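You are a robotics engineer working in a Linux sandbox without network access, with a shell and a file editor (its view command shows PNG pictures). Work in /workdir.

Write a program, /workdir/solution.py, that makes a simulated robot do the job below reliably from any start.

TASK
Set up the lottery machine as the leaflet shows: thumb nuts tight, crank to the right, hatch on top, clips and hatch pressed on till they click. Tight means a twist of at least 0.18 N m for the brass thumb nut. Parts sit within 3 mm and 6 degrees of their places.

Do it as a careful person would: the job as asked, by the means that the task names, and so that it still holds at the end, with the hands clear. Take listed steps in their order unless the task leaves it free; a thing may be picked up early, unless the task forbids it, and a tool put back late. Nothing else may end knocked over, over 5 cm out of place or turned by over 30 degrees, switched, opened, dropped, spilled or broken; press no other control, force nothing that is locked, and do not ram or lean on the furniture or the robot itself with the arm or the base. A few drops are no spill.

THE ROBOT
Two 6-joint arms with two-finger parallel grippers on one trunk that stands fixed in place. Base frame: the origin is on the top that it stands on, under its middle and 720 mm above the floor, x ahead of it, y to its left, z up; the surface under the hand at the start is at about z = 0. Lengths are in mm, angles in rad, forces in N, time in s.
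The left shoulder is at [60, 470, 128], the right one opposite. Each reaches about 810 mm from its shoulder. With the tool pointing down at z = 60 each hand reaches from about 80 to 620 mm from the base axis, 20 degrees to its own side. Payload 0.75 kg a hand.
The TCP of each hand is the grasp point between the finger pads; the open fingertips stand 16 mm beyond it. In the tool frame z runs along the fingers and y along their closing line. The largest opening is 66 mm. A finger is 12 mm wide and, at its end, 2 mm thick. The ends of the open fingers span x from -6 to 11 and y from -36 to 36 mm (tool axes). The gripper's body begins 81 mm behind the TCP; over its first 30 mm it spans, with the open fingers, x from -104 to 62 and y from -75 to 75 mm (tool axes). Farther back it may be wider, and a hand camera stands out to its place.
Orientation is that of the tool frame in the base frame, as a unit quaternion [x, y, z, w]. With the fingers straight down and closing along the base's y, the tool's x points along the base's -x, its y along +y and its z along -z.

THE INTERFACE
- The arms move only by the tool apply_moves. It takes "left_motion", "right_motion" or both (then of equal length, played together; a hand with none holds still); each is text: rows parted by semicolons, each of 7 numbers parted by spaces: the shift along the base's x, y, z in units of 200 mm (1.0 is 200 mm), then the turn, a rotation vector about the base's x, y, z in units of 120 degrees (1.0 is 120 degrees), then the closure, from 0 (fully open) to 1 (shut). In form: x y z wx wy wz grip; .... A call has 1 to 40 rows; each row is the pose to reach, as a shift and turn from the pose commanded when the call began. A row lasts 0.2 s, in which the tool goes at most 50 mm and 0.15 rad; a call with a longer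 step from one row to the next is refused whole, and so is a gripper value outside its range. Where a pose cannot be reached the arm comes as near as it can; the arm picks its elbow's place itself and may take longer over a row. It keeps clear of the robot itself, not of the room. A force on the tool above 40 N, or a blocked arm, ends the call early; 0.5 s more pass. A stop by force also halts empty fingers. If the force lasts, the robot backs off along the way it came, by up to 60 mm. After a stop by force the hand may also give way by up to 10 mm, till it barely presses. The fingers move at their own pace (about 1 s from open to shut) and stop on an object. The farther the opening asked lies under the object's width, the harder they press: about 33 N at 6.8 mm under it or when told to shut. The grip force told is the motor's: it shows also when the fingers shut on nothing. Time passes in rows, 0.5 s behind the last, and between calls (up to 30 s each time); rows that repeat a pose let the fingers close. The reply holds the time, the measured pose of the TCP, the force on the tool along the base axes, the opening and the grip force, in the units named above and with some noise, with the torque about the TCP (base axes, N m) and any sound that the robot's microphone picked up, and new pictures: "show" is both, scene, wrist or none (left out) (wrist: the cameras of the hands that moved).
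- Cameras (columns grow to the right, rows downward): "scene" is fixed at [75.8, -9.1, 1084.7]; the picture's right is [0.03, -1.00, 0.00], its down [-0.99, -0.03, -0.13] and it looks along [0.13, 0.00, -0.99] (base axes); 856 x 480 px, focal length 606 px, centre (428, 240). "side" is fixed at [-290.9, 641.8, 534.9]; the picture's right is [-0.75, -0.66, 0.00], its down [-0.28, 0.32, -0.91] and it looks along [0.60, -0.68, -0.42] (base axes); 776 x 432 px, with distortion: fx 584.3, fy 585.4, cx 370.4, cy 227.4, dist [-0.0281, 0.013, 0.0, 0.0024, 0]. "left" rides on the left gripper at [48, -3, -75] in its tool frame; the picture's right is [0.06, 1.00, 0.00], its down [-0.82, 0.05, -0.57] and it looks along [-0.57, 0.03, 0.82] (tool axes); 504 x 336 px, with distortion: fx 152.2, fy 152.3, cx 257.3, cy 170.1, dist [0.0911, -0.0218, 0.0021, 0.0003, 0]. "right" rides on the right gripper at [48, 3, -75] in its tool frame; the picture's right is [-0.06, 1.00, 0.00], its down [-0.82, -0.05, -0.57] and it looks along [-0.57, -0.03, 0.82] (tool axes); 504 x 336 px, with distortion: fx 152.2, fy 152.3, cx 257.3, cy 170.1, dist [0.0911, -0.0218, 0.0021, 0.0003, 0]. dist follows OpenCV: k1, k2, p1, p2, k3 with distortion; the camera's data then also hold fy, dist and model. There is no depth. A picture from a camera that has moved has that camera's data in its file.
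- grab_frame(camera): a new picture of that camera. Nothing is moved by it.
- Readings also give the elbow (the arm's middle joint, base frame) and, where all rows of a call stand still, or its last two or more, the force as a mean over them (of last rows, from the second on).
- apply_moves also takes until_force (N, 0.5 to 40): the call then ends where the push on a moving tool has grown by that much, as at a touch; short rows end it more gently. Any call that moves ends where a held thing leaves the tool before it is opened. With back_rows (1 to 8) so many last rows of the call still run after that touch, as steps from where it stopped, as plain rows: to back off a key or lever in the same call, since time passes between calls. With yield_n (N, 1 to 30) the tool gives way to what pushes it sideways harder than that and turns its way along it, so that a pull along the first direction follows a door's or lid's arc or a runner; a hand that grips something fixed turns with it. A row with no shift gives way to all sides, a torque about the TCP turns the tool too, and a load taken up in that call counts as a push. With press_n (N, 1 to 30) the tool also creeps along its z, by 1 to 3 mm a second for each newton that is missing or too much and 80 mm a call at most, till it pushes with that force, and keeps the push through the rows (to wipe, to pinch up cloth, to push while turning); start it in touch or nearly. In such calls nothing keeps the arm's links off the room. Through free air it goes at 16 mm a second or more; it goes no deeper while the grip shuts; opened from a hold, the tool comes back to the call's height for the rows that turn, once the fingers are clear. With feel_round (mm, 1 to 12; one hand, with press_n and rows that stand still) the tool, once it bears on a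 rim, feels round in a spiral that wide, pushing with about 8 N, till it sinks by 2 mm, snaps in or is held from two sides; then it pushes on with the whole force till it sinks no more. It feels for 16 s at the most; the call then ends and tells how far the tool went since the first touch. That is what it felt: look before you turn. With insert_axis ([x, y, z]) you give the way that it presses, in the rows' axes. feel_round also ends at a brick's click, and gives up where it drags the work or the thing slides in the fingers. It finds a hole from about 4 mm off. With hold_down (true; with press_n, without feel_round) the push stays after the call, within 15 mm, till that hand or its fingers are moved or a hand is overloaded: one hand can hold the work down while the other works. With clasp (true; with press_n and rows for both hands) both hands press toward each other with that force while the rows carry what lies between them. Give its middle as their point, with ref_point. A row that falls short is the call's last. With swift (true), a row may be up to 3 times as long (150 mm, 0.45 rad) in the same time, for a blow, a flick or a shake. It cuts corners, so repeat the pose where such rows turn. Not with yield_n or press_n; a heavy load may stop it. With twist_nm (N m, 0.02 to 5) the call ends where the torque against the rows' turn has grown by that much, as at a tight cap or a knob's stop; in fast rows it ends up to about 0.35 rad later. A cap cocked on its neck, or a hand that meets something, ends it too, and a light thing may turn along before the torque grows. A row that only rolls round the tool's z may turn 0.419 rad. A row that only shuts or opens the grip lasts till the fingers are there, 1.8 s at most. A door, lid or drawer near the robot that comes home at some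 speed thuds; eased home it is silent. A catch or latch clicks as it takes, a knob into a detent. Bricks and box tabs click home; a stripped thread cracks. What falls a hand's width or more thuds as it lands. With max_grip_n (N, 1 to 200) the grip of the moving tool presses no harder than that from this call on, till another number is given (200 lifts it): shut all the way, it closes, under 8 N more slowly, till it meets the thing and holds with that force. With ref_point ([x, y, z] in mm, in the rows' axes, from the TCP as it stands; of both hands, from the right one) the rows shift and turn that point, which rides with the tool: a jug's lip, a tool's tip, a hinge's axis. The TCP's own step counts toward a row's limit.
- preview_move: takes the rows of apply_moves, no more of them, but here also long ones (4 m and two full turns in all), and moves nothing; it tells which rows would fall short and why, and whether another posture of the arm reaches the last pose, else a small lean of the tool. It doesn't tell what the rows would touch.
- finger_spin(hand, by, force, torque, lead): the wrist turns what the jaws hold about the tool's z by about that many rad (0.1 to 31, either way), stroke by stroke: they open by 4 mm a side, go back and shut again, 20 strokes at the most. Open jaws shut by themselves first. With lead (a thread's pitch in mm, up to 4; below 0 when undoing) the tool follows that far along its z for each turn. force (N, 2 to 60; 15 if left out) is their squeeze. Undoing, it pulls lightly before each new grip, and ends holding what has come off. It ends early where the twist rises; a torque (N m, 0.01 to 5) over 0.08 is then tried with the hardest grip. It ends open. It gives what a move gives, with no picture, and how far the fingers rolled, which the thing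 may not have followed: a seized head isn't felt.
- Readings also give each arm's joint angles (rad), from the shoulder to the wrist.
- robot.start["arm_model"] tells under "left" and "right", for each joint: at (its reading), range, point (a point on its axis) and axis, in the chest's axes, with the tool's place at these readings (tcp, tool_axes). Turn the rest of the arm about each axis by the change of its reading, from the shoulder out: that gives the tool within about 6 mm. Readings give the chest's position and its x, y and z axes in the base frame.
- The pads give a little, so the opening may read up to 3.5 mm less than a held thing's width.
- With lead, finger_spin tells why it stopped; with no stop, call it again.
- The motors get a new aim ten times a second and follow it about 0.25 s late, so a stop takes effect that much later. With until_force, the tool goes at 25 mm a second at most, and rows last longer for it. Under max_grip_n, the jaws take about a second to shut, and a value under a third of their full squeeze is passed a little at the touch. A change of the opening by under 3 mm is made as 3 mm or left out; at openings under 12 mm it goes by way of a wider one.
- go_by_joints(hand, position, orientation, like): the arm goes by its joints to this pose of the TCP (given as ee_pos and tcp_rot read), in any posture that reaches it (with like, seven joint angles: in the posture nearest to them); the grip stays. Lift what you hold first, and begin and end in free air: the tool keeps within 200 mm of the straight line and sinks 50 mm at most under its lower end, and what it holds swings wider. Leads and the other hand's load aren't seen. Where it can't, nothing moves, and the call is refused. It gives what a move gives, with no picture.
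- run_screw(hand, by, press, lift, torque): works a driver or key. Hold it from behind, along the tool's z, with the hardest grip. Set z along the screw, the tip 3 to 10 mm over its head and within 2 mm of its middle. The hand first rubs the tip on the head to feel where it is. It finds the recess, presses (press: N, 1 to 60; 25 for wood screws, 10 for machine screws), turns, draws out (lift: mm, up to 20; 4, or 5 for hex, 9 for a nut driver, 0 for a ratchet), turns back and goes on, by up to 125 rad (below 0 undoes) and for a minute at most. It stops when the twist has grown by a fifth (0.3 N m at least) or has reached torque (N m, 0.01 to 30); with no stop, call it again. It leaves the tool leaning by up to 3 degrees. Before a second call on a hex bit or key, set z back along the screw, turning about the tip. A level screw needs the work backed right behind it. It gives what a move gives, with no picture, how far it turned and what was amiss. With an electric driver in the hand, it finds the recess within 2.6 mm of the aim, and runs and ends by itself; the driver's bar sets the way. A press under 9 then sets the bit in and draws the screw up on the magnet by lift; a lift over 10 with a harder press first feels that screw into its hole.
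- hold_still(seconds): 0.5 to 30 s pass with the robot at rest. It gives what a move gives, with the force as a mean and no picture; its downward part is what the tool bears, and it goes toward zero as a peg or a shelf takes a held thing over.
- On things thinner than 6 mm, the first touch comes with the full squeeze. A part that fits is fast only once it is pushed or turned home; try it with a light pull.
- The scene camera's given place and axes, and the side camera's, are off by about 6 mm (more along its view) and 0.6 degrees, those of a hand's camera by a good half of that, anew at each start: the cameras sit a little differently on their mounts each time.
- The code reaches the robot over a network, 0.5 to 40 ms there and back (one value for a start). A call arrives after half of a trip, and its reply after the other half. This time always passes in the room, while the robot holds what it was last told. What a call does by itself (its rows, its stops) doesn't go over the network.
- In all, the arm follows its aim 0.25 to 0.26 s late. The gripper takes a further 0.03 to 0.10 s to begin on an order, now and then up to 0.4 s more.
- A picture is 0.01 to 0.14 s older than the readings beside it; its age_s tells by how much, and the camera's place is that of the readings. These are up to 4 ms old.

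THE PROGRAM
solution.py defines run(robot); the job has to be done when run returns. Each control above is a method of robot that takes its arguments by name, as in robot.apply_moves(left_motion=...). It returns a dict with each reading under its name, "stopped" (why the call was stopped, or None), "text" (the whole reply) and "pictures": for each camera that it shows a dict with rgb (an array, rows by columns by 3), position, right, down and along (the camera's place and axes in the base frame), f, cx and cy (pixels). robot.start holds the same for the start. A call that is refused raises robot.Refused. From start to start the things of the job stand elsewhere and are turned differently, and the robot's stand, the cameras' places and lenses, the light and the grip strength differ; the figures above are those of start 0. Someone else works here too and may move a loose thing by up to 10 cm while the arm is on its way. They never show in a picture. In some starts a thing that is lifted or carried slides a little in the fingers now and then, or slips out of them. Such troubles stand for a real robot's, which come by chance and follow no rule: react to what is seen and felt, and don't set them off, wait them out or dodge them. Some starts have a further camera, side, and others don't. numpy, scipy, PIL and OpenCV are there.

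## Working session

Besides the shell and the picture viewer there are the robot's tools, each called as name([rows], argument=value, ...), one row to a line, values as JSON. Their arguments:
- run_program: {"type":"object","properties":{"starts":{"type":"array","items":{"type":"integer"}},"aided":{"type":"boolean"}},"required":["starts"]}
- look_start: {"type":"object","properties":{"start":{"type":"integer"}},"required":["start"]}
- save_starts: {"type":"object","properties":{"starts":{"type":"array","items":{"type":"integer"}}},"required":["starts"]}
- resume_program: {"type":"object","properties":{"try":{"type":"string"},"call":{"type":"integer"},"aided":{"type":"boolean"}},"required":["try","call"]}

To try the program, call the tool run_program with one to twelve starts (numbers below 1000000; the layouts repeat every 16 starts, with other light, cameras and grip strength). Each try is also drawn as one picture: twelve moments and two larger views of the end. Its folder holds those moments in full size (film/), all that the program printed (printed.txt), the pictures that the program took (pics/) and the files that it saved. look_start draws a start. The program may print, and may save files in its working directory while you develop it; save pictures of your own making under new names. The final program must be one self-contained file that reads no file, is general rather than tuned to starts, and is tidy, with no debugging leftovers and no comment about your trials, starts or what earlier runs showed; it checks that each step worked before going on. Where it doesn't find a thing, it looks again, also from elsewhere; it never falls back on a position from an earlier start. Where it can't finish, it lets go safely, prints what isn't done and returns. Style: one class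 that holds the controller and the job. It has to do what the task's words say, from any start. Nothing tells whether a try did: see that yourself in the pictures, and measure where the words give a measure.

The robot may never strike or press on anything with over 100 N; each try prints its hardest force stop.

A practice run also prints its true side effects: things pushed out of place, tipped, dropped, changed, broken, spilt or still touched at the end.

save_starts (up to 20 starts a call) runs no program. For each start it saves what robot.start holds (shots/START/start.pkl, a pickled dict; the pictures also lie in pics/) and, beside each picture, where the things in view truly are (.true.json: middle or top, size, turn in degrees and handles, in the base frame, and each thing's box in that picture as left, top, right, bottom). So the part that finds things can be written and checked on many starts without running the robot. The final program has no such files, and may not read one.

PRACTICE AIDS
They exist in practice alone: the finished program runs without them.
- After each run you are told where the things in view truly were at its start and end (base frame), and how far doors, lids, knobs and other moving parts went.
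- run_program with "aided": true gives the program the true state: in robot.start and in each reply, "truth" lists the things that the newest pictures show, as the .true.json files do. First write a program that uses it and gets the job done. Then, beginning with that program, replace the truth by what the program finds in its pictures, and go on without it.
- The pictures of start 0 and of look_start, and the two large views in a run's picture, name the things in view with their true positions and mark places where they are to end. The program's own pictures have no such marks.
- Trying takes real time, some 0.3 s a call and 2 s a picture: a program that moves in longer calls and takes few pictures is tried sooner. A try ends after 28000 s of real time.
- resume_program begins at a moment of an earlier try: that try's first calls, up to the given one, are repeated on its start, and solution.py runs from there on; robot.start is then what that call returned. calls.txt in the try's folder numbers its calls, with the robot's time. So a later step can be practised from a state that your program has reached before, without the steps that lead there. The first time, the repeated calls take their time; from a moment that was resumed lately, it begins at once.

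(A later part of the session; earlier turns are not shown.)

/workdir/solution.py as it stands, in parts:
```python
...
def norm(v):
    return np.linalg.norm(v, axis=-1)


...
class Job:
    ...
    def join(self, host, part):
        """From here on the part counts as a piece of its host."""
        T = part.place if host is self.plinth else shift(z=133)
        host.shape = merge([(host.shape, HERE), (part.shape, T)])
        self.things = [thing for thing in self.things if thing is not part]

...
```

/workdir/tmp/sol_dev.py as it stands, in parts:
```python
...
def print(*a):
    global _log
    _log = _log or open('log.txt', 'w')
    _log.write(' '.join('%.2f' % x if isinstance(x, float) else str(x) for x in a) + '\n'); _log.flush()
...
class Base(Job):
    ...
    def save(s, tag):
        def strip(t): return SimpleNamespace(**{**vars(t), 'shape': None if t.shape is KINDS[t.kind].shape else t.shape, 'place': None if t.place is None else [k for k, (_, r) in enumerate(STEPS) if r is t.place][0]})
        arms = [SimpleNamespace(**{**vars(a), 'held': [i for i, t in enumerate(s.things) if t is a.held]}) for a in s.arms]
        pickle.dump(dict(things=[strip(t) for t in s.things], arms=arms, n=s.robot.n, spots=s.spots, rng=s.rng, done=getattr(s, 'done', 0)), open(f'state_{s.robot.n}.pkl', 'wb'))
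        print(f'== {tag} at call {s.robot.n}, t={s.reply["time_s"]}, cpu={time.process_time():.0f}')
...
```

run_program(starts=[134,135,136,137,138,143])

```text
start 134: the program ran to its end; ended at 1551 s after 783 calls; force stops 0; side effects: none; picture: runs/053_start134/film.png
truly, at the start (base frame, mm): lottery plinth middle [283.0, -159.0, 23.0], turned -95.0 degrees; drum upright middle [380.0, 38.0, 71.0], turned 90.0 degrees; drum upright middle [380.0, -378.0, 71.0], turned -90.0 degrees; red lottery drum middle [362.0, 199.0, 78.0], turned -90.0 degrees; green ball dish middle [277.0, -399.0, 19.0], turned 119.0 degrees; prize sign middle [385.0, -500.0, 78.0], turned -90.0 degrees; brass hand bell middle [147.0, 261.0, 47.0], turned 125.0 degrees; brass thumb nut middle [245.0, 20.0, 17.0], turned -90.0 degrees; black axle clip middle [245.0, 80.0, 18.0], turned -90.0 degrees; brass thumb nut middle [195.0, -395.0, 17.0], turned -90.0 degrees; black axle clip middle [226.0, -496.0, 18.0], turned 79.0 degrees; gold drum hatch middle [227.0, 130.0, 22.0], turned 91.0 degrees; lottery machine leaflet middle [573.0, -235.0, 133.0], turned -90.0 degrees; large lottery parts board middle [320.0, 155.0, 4.0], turned -90.0 degrees; small lottery parts board middle [295.0, -425.0, 15.0], turned -90.0 degrees
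truly, at the end (base frame, mm): lottery plinth middle [283.0, -159.0, 23.0], turned -95.0 degrees; drum upright middle [328.0, -94.0, 84.0], turned 85.0 degrees; drum upright middle [317.0, -231.0, 84.0], turned -95.0 degrees; red lottery drum middle [321.0, -185.0, 134.0], turned -94.0 degrees; green ball dish middle [224.0, -155.0, 33.0], turned 85.0 degrees; prize sign middle [237.0, -65.0, 92.0], turned 85.0 degrees; brass hand bell middle [223.0, -241.0, 69.0], turned 135.0 degrees; brass thumb nut middle [330.0, -77.0, 38.0], turned 99.0 degrees; black axle clip middle [326.0, -122.0, 150.0], turned 86.0 degrees; brass thumb nut middle [315.0, -248.0, 38.0], turned -47.0 degrees; black axle clip middle [320.0, -203.0, 150.0], turned -95.0 degrees; gold drum hatch middle [324.0, -164.0, 210.0], turned -174.0 degrees; small lottery parts board middle [295.0, -425.0, 15.0], turned -90.0 degrees; lottery machine leaflet middle [573.0, -235.0, 133.0], turned -90.0 degrees
clip: the grip does not suit
clip: the grip does not suit
clip: the grip does not suit
clip: the grip does not suit

start 135: the program ran to its end; ended at 1288 s after 605 calls; force stops 0; side effects: none; picture: runs/053_start135/film.png
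truly, at the start (base frame, mm): lottery plinth middle [271.0, 43.0, 23.0], turned -96.0 degrees; drum upright middle [380.0, 238.0, 71.0], turned 90.0 degrees; drum upright middle [380.0, -178.0, 71.0], turned -90.0 degrees; red lottery drum middle [362.0, 399.0, 78.0], turned -90.0 degrees; green ball dish middle [275.0, -180.0, 19.0], turned -90.0 degrees; prize sign middle [385.0, -300.0, 78.0], turned -90.0 degrees; brass hand bell middle [43.0, 311.0, 47.0], turned -75.0 degrees; brass thumb nut middle [245.0, 220.0, 17.0], turned -90.0 degrees; black axle clip middle [245.0, 280.0, 18.0], turned -90.0 degrees; brass thumb nut middle [195.0, -195.0, 17.0], turned -90.0 degrees; black axle clip middle [124.0, -212.0, 10.0], turned -73.0 degrees; gold drum hatch middle [240.0, 350.0, 22.0], turned -90.0 degrees; large lottery parts board middle [320.0, 355.0, 4.0], turned -90.0 degrees; small lottery parts board middle [295.0, -225.0, 15.0], turned -90.0 degrees
truly, at the end (base frame, mm): lottery plinth middle [272.0, 42.0, 23.0], turned -96.0 degrees; drum upright middle [319.0, 106.0, 84.0], turned 84.0 degrees; drum upright middle [305.0, -29.0, 84.0], turned -96.0 degrees; red lottery drum middle [310.0, 18.0, 134.0], turned -95.0 degrees; green ball dish middle [214.0, 49.0, 33.0], turned -96.0 degrees; prize sign middle [228.0, 138.0, 92.0], turned -96.0 degrees; brass hand bell middle [209.0, -39.0, 69.0], turned -65.0 degrees; brass thumb nut middle [320.0, 124.0, 38.0], turned -131.0 degrees; black axle clip middle [316.0, 78.0, 150.0], turned 84.0 degrees; brass thumb nut middle [303.0, -47.0, 38.0], turned -89.0 degrees; black axle clip middle [308.0, -2.0, 150.0], turned 84.0 degrees; gold drum hatch middle [310.0, 39.0, 210.0], turned 85.0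 degrees; large lottery parts board middle [320.0, 355.0, 4.0], turned -90.0 degrees; small lottery parts board middle [295.0, -225.0, 15.0], turned -90.0 degrees

start 136: the program ran to its end; ended at 1342 s after 650 calls; force stops 0; side effects: none; picture: runs/053_start136/film.png
truly, at the start (base frame, mm): lottery plinth middle [285.0, -69.0, 23.0], turned -90.0 degrees; drum upright middle [366.0, 147.0, 71.0], turned 89.0 degrees; drum upright middle [380.0, -278.0, 71.0], turned -90.0 degrees; red lottery drum middle [352.0, 308.0, 78.0], turned -91.0 degrees; green ball dish middle [275.0, -280.0, 19.0], turned -90.0 degrees; prize sign middle [385.0, -400.0, 78.0], turned -90.0 degrees; brass hand bell middle [231.0, 386.0, 55.0], turned -36.0 degrees; brass thumb nut middle [231.0, 132.0, 17.0], turned -91.0 degrees; black axle clip middle [232.0, 192.0, 18.0], turned -91.0 degrees; brass thumb nut middle [183.0, -251.0, 17.0], turned -58.0 degrees; black axle clip middle [200.0, -385.0, 18.0], turned -90.0 degrees; gold drum hatch middle [229.0, 262.0, 22.0], turned -91.0 degrees; lottery machine leaflet middle [563.0, -76.0, 133.0], turned -89.0 degrees; large lottery parts board middle [309.0, 265.0, 4.0], turned -91.0 degrees; small lottery parts board middle [295.0, -325.0, 15.0], turned -90.0 degrees
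truly, at the end (base frame, mm): lottery plinth middle [285.0, -69.0, 23.0], turned -90.0 degrees; drum upright middle [325.0, -1.0, 84.0], turned 90.0 degrees; drum upright middle [324.0, -138.0, 84.0], turned -90.0 degrees; red lottery drum middle [325.0, -92.0, 134.0], turned -90.0 degrees; green ball dish middle [227.0, -69.0, 33.0], turned -90.0 degrees; prize sign middle [231.0, 21.0, 92.0], turned -90.0 degrees; brass hand bell middle [231.0, -156.0, 69.0], turned -124.0 degrees; brass thumb nut middle [325.0, 17.0, 38.0], turned -123.0 degrees; black axle clip middle [325.0, -29.0, 150.0], turned 90.0 degrees; brass thumb nut middle [325.0, -155.0, 38.0], turned -33.0 degrees; black axle clip middle [324.0, -110.0, 150.0], turned 91.0 degrees; gold drum hatch middle [326.0, -71.0, 210.0], turned 95.0 degrees; small lottery parts board middle [295.0, -325.0, 15.0], turned -90.0 degrees; large lottery parts board middle [309.0, 265.0, 4.0], turned -91.0 degrees

start 137: the program ran to its end; ended at 1444 s after 671 calls; force stops 0; side effects: none; picture: runs/053_start137/film.png
truly, at the start (base frame, mm): lottery plinth middle [276.0, -66.0, 23.0], turned -86.0 degrees; drum upright middle [380.0, 138.0, 71.0], turned 90.0 degrees; drum upright middle [380.0, -278.0, 71.0], turned -90.0 degrees; red lottery drum middle [362.0, 299.0, 78.0], turned -90.0 degrees; green ball dish middle [275.0, -280.0, 19.0], turned -90.0 degrees; prize sign middle [385.0, -400.0, 78.0], turned -90.0 degrees; brass hand bell middle [220.0, 377.0, 55.0], turned 71.0 degrees; brass thumb nut middle [245.0, 120.0, 17.0], turned -90.0 degrees; black axle clip middle [245.0, 180.0, 18.0], turned -90.0 degrees; brass thumb nut middle [204.0, -303.0, 17.0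], turned -135.0 degrees; black axle clip middle [200.0, -385.0, 18.0], turned -90.0 degrees; gold drum hatch middle [229.0, 225.0, 22.0], turned -8.0 degrees; large lottery parts board middle [320.0, 255.0, 4.0], turned -90.0 degrees; lottery machine leaflet middle [567.0, -57.0, 133.0], turned -90.0 degrees; small lottery parts board middle [295.0, -325.0, 15.0], turned -90.0 degrees
truly, at the end (base frame, mm): lottery plinth middle [276.0, -66.0, 23.0], turned -86.0 degrees; drum upright middle [311.0, 4.0, 84.0], turned 94.0 degrees; drum upright middle [320.0, -131.0, 84.0], turned -86.0 degrees; red lottery drum middle [318.0, -85.0, 134.0], turned -86.0 degrees; green ball dish middle [218.0, -70.0, 33.0], turned -86.0 degrees; prize sign middle [216.0, 21.0, 92.0], turned -86.0 degrees; brass hand bell middle [227.0, -156.0, 69.0], turned 137.0 degrees; brass thumb nut middle [310.0, 23.0, 38.0], turned -121.0 degrees; black axle clip middle [313.0, -24.0, 150.0], turned 94.0 degrees; brass thumb nut middle [322.0, -149.0, 38.0], turned -98.0 degrees; black axle clip middle [318.0, -103.0, 150.0], turned 94.0 degrees; gold drum hatch middle [317.0, -64.0, 210.0], turned -168.0 degrees; small lottery parts board middle [295.0, -325.0, 15.0], turned -90.0 degrees; large lottery parts board middle [320.0, 255.0, 4.0], turned -90.0 degrees
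drum: the left hand did not get through
bell: the bell is seen in another place at each look

start 138: the program ran to its end; ended at 1392 s after 697 calls; force stops 0; side effects: none; picture: runs/053_start138/film.png
truly, at the start (base frame, mm): lottery plinth middle [294.0, 4.0, 23.0], turned -91.0 degrees; drum upright middle [380.0, 188.0, 71.0], turned 90.0 degrees; drum upright middle [380.0, -228.0, 71.0], turned -90.0 degrees; red lottery drum middle [362.0, 349.0, 78.0], turned -90.0 degrees; green ball dish middle [257.0, -178.0, 19.0], turned -161.0 degrees; prize sign middle [385.0, -350.0, 78.0], turned -90.0 degrees; brass hand bell middle [186.0, 425.0, 51.0], turned -128.0 degrees; brass thumb nut middle [231.0, 185.0, 17.0], turned -52.0 degrees; black axle clip middle [245.0, 230.0, 18.0], turned -90.0 degrees; brass thumb nut middle [195.0, -245.0, 17.0], turned -90.0 degrees; black axle clip middle [200.0, -335.0, 18.0], turned -90.0 degrees; gold drum hatch middle [240.0, 300.0, 22.0], turned -90.0 degrees; large lottery parts board middle [320.0, 305.0, 4.0], turned -90.0 degrees; small lottery parts board middle [295.0, -275.0, 15.0], turned -90.0 degrees; lottery machine leaflet middle [555.0, 0.0, 133.0], turned -90.0 degrees
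truly, at the end (base frame, mm): lottery plinth middle [294.0, 4.0, 23.0], turned -91.0 degrees; drum upright middle [335.0, 71.0, 84.0], turned 89.0 degrees; drum upright middle [334.0, -65.0, 84.0], turned -91.0 degrees; red lottery drum middle [334.0, -18.0, 134.0], turned -90.0 degrees; green ball dish middle [237.0, 5.0, 33.0], turned 89.0 degrees; prize sign middle [242.0, 94.0, 92.0], turned -90.0 degrees; brass hand bell middle [239.0, -82.0, 69.0], turned 37.0 degrees; brass thumb nut middle [336.0, 89.0, 38.0], turned -79.0 degrees; black axle clip middle [335.0, 43.0, 150.0], turned 89.0 degrees; brass thumb nut middle [333.0, -83.0, 38.0], turned -80.0 degrees; black axle clip middle [334.0, -37.0, 150.0], turned 89.0 degrees; gold drum hatch middle [334.0, 3.0, 210.0], turned 110.0 degrees; large lottery parts board middle [320.0, 305.0, 4.0], turned -90.0 degrees; small lottery parts board middle [295.0, -275.0, 15.0], turned -90.0 degrees

start 143: the program ran to its end; ended at 1490 s after 775 calls; force stops 0; side effects: none; picture: runs/053_start143/film.png
truly, at the start (base frame, mm): lottery plinth middle [278.0, -169.0, 23.0], turned -82.0 degrees; drum upright middle [380.0, 38.0, 71.0], turned 90.0 degrees; drum upright middle [380.0, -378.0, 71.0], turned -90.0 degrees; red lottery drum middle [362.0, 199.0, 78.0], turned -90.0 degrees; green ball dish middle [280.0, -406.0, 19.0], turned 169.0 degrees; prize sign middle [385.0, -500.0, 78.0], turned -90.0 degrees; brass hand bell middle [187.0, 244.0, 52.0], turned 10.0 degrees; brass thumb nut middle [233.0, 36.0, 17.0], turned -33.0 degrees; black axle clip middle [245.0, 80.0, 18.0], turned -90.0 degrees; brass thumb nut middle [184.0, -356.0, 17.0], turned -168.0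 degrees; black axle clip middle [218.0, -482.0, 18.0], turned 95.0 degrees; gold drum hatch middle [240.0, 150.0, 22.0], turned -90.0 degrees; large lottery parts board middle [320.0, 155.0, 4.0], turned -90.0 degrees; lottery machine leaflet middle [558.0, -173.0, 133.0], turned -89.0 degrees; small lottery parts board middle [295.0, -425.0, 15.0], turned -90.0 degrees
truly, at the end (base frame, mm): lottery plinth middle [278.0, -169.0, 23.0], turned -82.0 degrees; drum upright middle [308.0, -95.0, 84.0], turned 98.0 degrees; drum upright middle [327.0, -230.0, 84.0], turned -82.0 degrees; red lottery drum middle [321.0, -183.0, 134.0], turned -81.0 degrees; green ball dish middle [220.0, -176.0, 33.0], turned -82.0 degrees; prize sign middle [212.0, -87.0, 92.0], turned 98.0 degrees; brass hand bell middle [237.0, -262.0, 69.0], turned -20.0 degrees; brass thumb nut middle [305.0, -78.0, 38.0], turned 153.0 degrees; black axle clip middle [312.0, -123.0, 150.0], turned 98.0 degrees; brass thumb nut middle [329.0, -248.0, 38.0], turned -117.0 degrees; black axle clip middle [323.0, -203.0, 150.0], turned -82.0 degrees; gold drum hatch middle [317.0, -162.0, 210.0], turned -36.0 degrees; small lottery parts board middle [295.0, -425.0, 15.0], turned -90.0 degrees
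nut: the right hand did not get through
clip: the right hand was stopped
```

```bash
cd /workdir && md5sum solution.py && for d in runs/053_*; do echo "== $d"; cat $d/printed.txt | cut -c1-160 | tail -12; done
```

```text
9b3efb8adbca3c4221d782b2561bfe67  solution.py
== runs/053_start134
clip: the grip does not suit
clip: the grip does not suit
clip: the grip does not suit
clip: the grip does not suit
== runs/053_start135
== runs/053_start136
== runs/053_start137
drum: the left hand did not get through
bell: the bell is seen in another place at each look
== runs/053_start138
== runs/053_start143
nut: the right hand did not get through
clip: the right hand was stopped
```

```bash
cd /workdir && md5sum solution.py tmp/final_v3.py && python3 - <<'E'
import numpy as np
names='up up drum dish sign bell nut clip nut clip hatch'.split()
R={134:((283,-159,-95),[(328,-94,84),(317,-231,84),(321,-185,134),(224,-155,33),(237,-65,92),(223,-241,69),(330,-77,38),(326,-122,150),(315,-248,38),(320,-203,150),(324,-164,210)]),
135:((272,42,-96),[(319,106,84),(305,-29,84),(310,18,134),(214,49,33),(228,138,92),(209,-39,69),(320,124,38),(316,78,150),(303,-47,38),(308,-2,150),(310,39,210)]),
136:((285,-69,-90),[(325,-1,84),(324,-138,84),(325,-92,134),(227,-69,33),(231,21,92),(231,-156,69),(325,17,38),(325,-29,150),(325,-155,38),(324,-110,150),(326,-71,210)]),
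137:((276,-66,-86),[(311,4,84),(320,-131,84),(318,-85,134),(218,-70,33),(216,21,92),(227,-156,69),(310,23,38),(313,-24,150),(322,-149,38),(318,-103,150),(317,-64,210)]),
138:((294,4,-91),[(335,71,84),(334,-65,84),(334,-18,134),(237,5,33),(242,94,92),(239,-82,69),(336,89,38),(335,43,150),(333,-83,38),(334,-37,150),(334,3,210)]),
143:((278,-169,-82),[(308,-95,84),(327,-230,84),(321,-183,134),(220,-176,33),(212,-87,92),(237,-262,69),(305,-78,38),(312,-123,150),(329,-248,38),(323,-203,150),(317,-162,210)])}
goal=np.array([(-68,40,85),(68,40,85),(21,40,134),(0,-58,33),(-90,-54,92),(86,-54,69),(-86,40,38),(-40,40,150),(86,40,38),(40,40,150),(0,40,210)])
for s,((x,y,a),P) in R.items():
    P=np.array(P,float)-(x,y,0); c,n=np.cos(np.radians(a)),np.sin(np.radians(a))
    L=np.c_[P[:,0]*c+P[:,1]*n,-P[:,0]*n+P[:,1]*c,P[:,2]]
    print(s,' '.join('%s %.1f'%(k,e) for k,e in zip(names,np.linalg.norm(L-goal,axis=1))))
E
python3 - <<'E'
from PIL import Image
import glob
ims=[]
for d in sorted(glob.glob('/workdir/runs/053_*')):
    im=Image.open(d+'/film.png'); print(d, im.size, sorted(glob.glob(d+'/film/*'))[-3:])
E
```

```text
9b3efb8adbca3c4221d782b2561bfe67  solution.py
9b3efb8adbca3c4221d782b2561bfe67  tmp/final_v3.py
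134 up 1.5 up 1.3 drum 1.6 dish 1.6 sign 0.4 bell 1.7 nut 0.4 clip 0.7 nut 0.4 clip 0.9 hatch 1.9
135 up 1.1 up 1.3 drum 1.1 dish 1.0 sign 0.9 bell 1.2 nut 1.0 clip 0.4 nut 0.7 clip 0.4 hatch 2.1
136 up 1.0 up 1.7 drum 2.0 dish 0.0 sign 0.0 bell 1.0 nut 0.0 clip 0.0 nut 0.0 clip 1.4 hatch 2.2
137 up 1.2 up 1.2 drum 1.1 dish 0.1 sign 1.0 bell 1.2 nut 0.4 clip 0.7 nut 0.1 clip 0.7 hatch 1.4
138 up 1.1 up 1.6 drum 0.5 dish 1.0 sign 1.0 bell 1.1 nut 0.6 clip 0.4 nut 0.6 clip 0.8 hatch 0.3
143 up 1.5 up 1.3 drum 1.3 dish 1.2 sign 0.4 bell 0.6 nut 0.7 clip 0.8 nut 0.8 clip 0.2 hatch 1.6
/workdir/runs/053_start134 (1280, 1000) ['/workdir/runs/053_start134/film/09_1122s.png', '/workdir/runs/053_start134/film/10_1366s.png', '/workdir/runs/053_start134/film/11_1551s.png']
/workdir/runs/053_start135 (1280, 1000) ['/workdir/runs/053_start135/film/09_1001s.png', '/workdir/runs/053_start135/film/10_1110s.png', '/workdir/runs/053_start135/film/11_1288s.png']
/workdir/runs/053_start136 (1280, 1000) ['/workdir/runs/053_start136/film/09_992s.png', '/workdir/runs/053_start136/film/10_1158s.png', '/workdir/runs/053_start136/film/11_1342s.png']
/workdir/runs/053_start137 (1280, 1000) ['/workdir/runs/053_start137/film/09_1088s.png', '/workdir/runs/053_start137/film/10_1314s.png', '/workdir/runs/053_start137/film/11_1444s.png']
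/workdir/runs/053_start138 (1280, 1000) ['/workdir/runs/053_start138/film/09_985s.png', '/workdir/runs/053_start138/film/10_1159s.png', '/workdir/runs/053_start138/film/11_1392s.png']
/workdir/runs/053_start143 (1280, 1000) ['/workdir/runs/053_start143/film/09_1105s.png', '/workdir/runs/053_start143/film/10_1313s.png', '/workdir/runs/053_start143/film/11_1490s.png']
```

View /workdir/runs/053_start134/film.png

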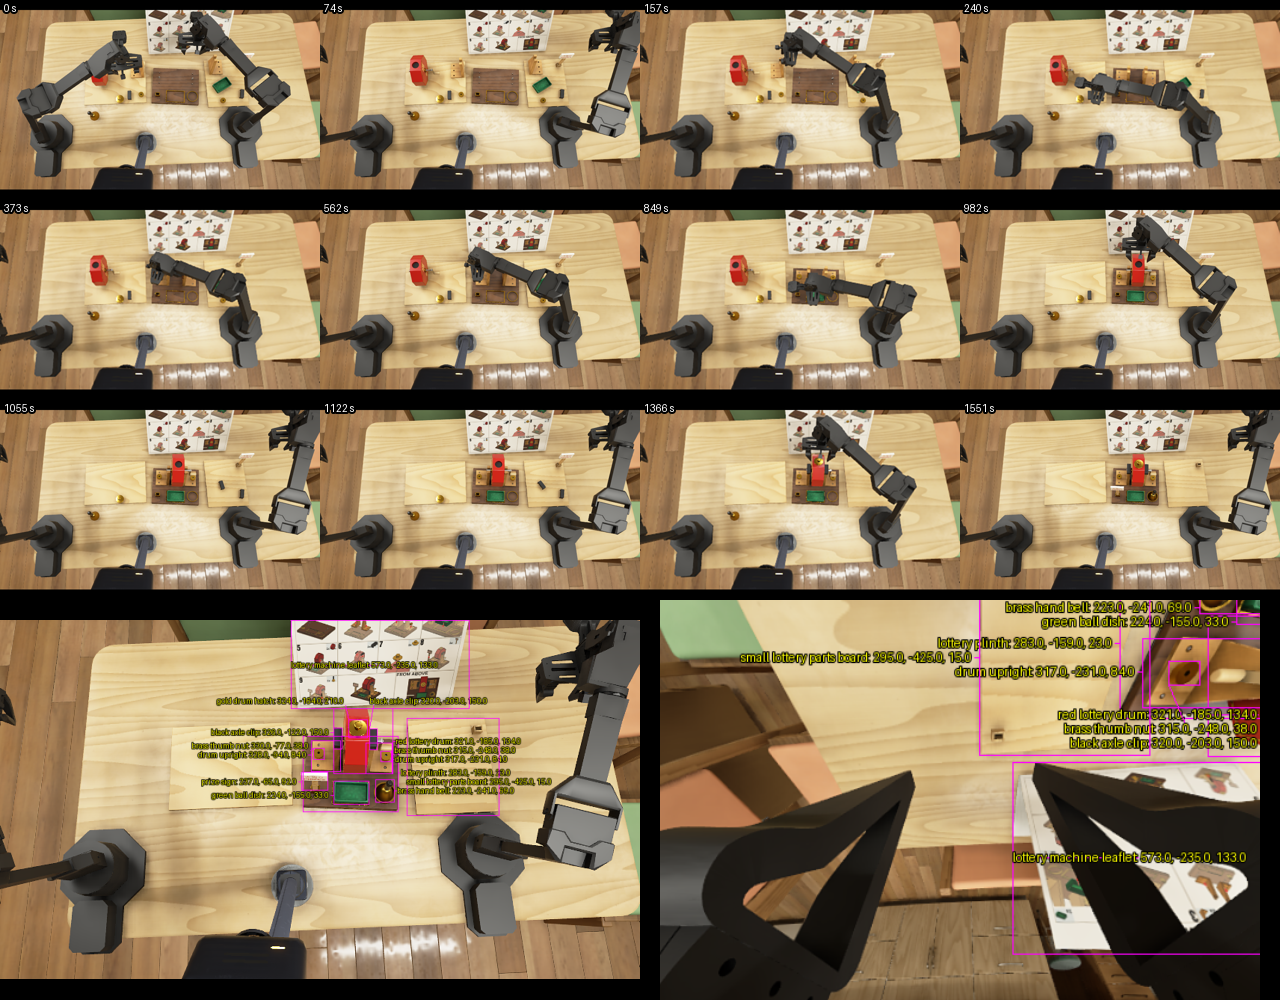

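```bash
cd /workdir && head -3 runs/053_start134/calls.txt | cut -c1-200; grep -il 'thud\|left the tool\|slip' runs/053_*/calls.txt; for d in runs/053_*; do echo $d $(grep -ci snap $d/calls.txt); done; grep -n 'open(\|pickle\|truth\|imwrite\|\.save(\|^class \|^import\|^from\|print(' solution.py; grep -n -i 'trial\|start [0-9]\|earlier run\|debug\|TODO' solution.py; python3 - <<'E'
from PIL import Image
import glob
W=Image.new('RGB',(1920,760))
for k,d in enumerate(sorted(glob.glob('/workdir/runs/053_*'))):
    W.paste(Image.open(d+'/film.png').crop((0,610,640,990)),(640*(k%3),380*(k//3)))
W.save('/workdir/tmp/ends053.png')
E
```

```text
1 6.2 s apply_moves
2 10.5 s apply_moves
3 10.6 s grab_frame
runs/053_start134 0
runs/053_start135 0
runs/053_start136 0
runs/053_start137 0
runs/053_start138 0
runs/053_start143 0
7:from functools import lru_cache, partial
8:from types import SimpleNamespace
10:import cv2
11:import numpy as np
12:from scipy.optimize import least_squares
13:from scipy.spatial import ConvexHull
14:from scipy.spatial.transform import Rotation
852:class Job:
2019:                print(f'{name}: {trouble}')
2050:            print('Not done:', ', '.join(name for name, _ in work))
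```

View /workdir/tmp/ends053.png

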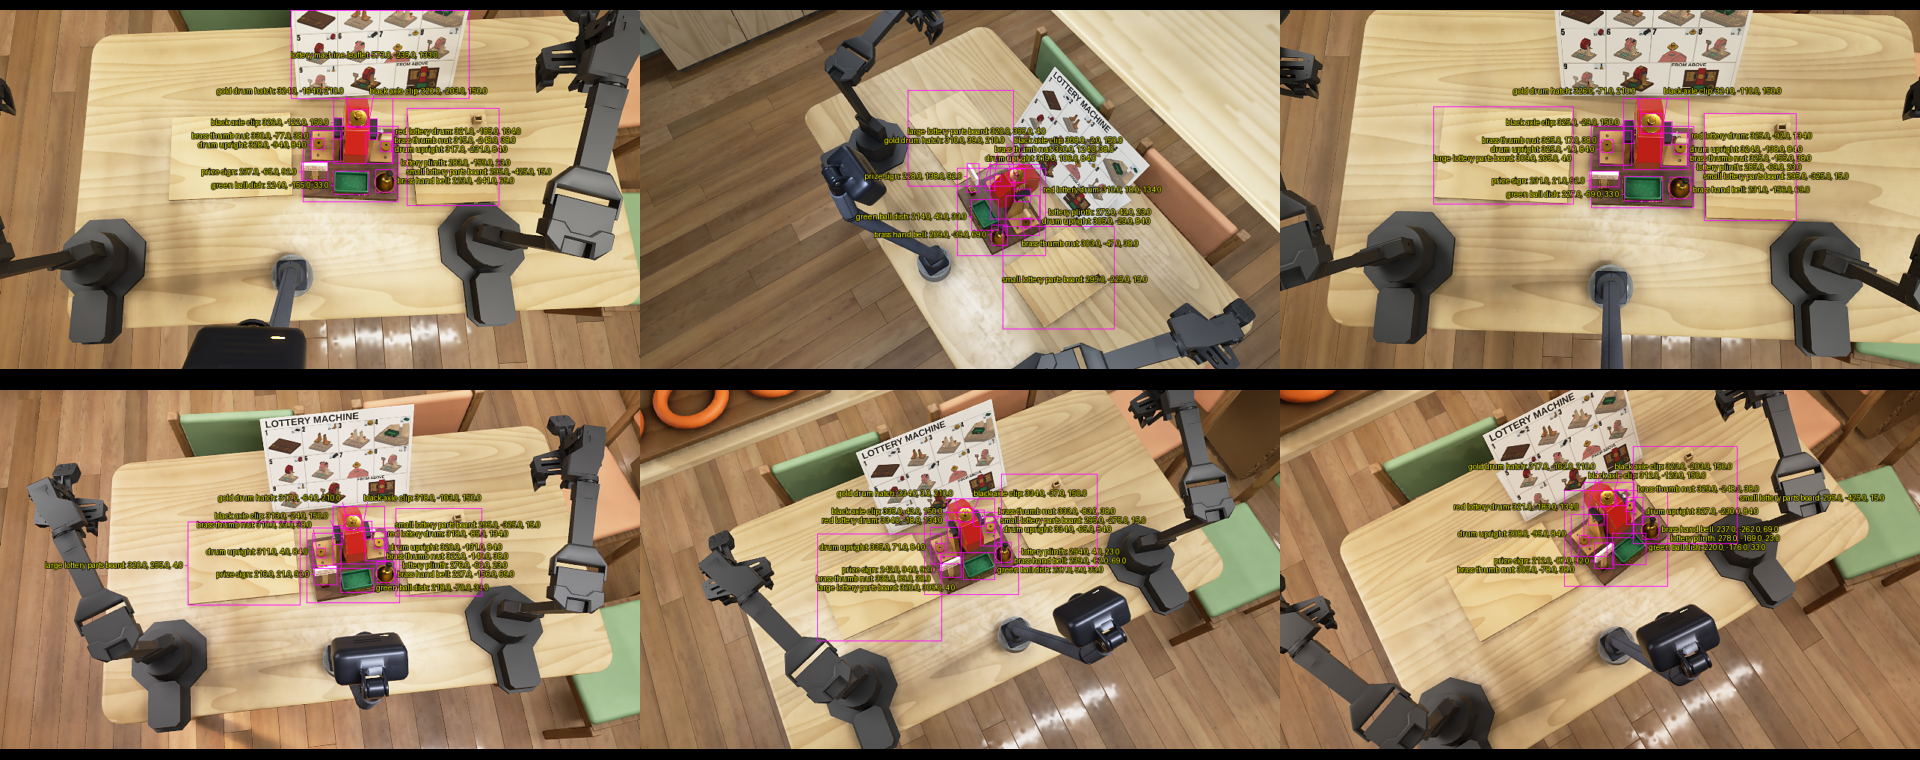

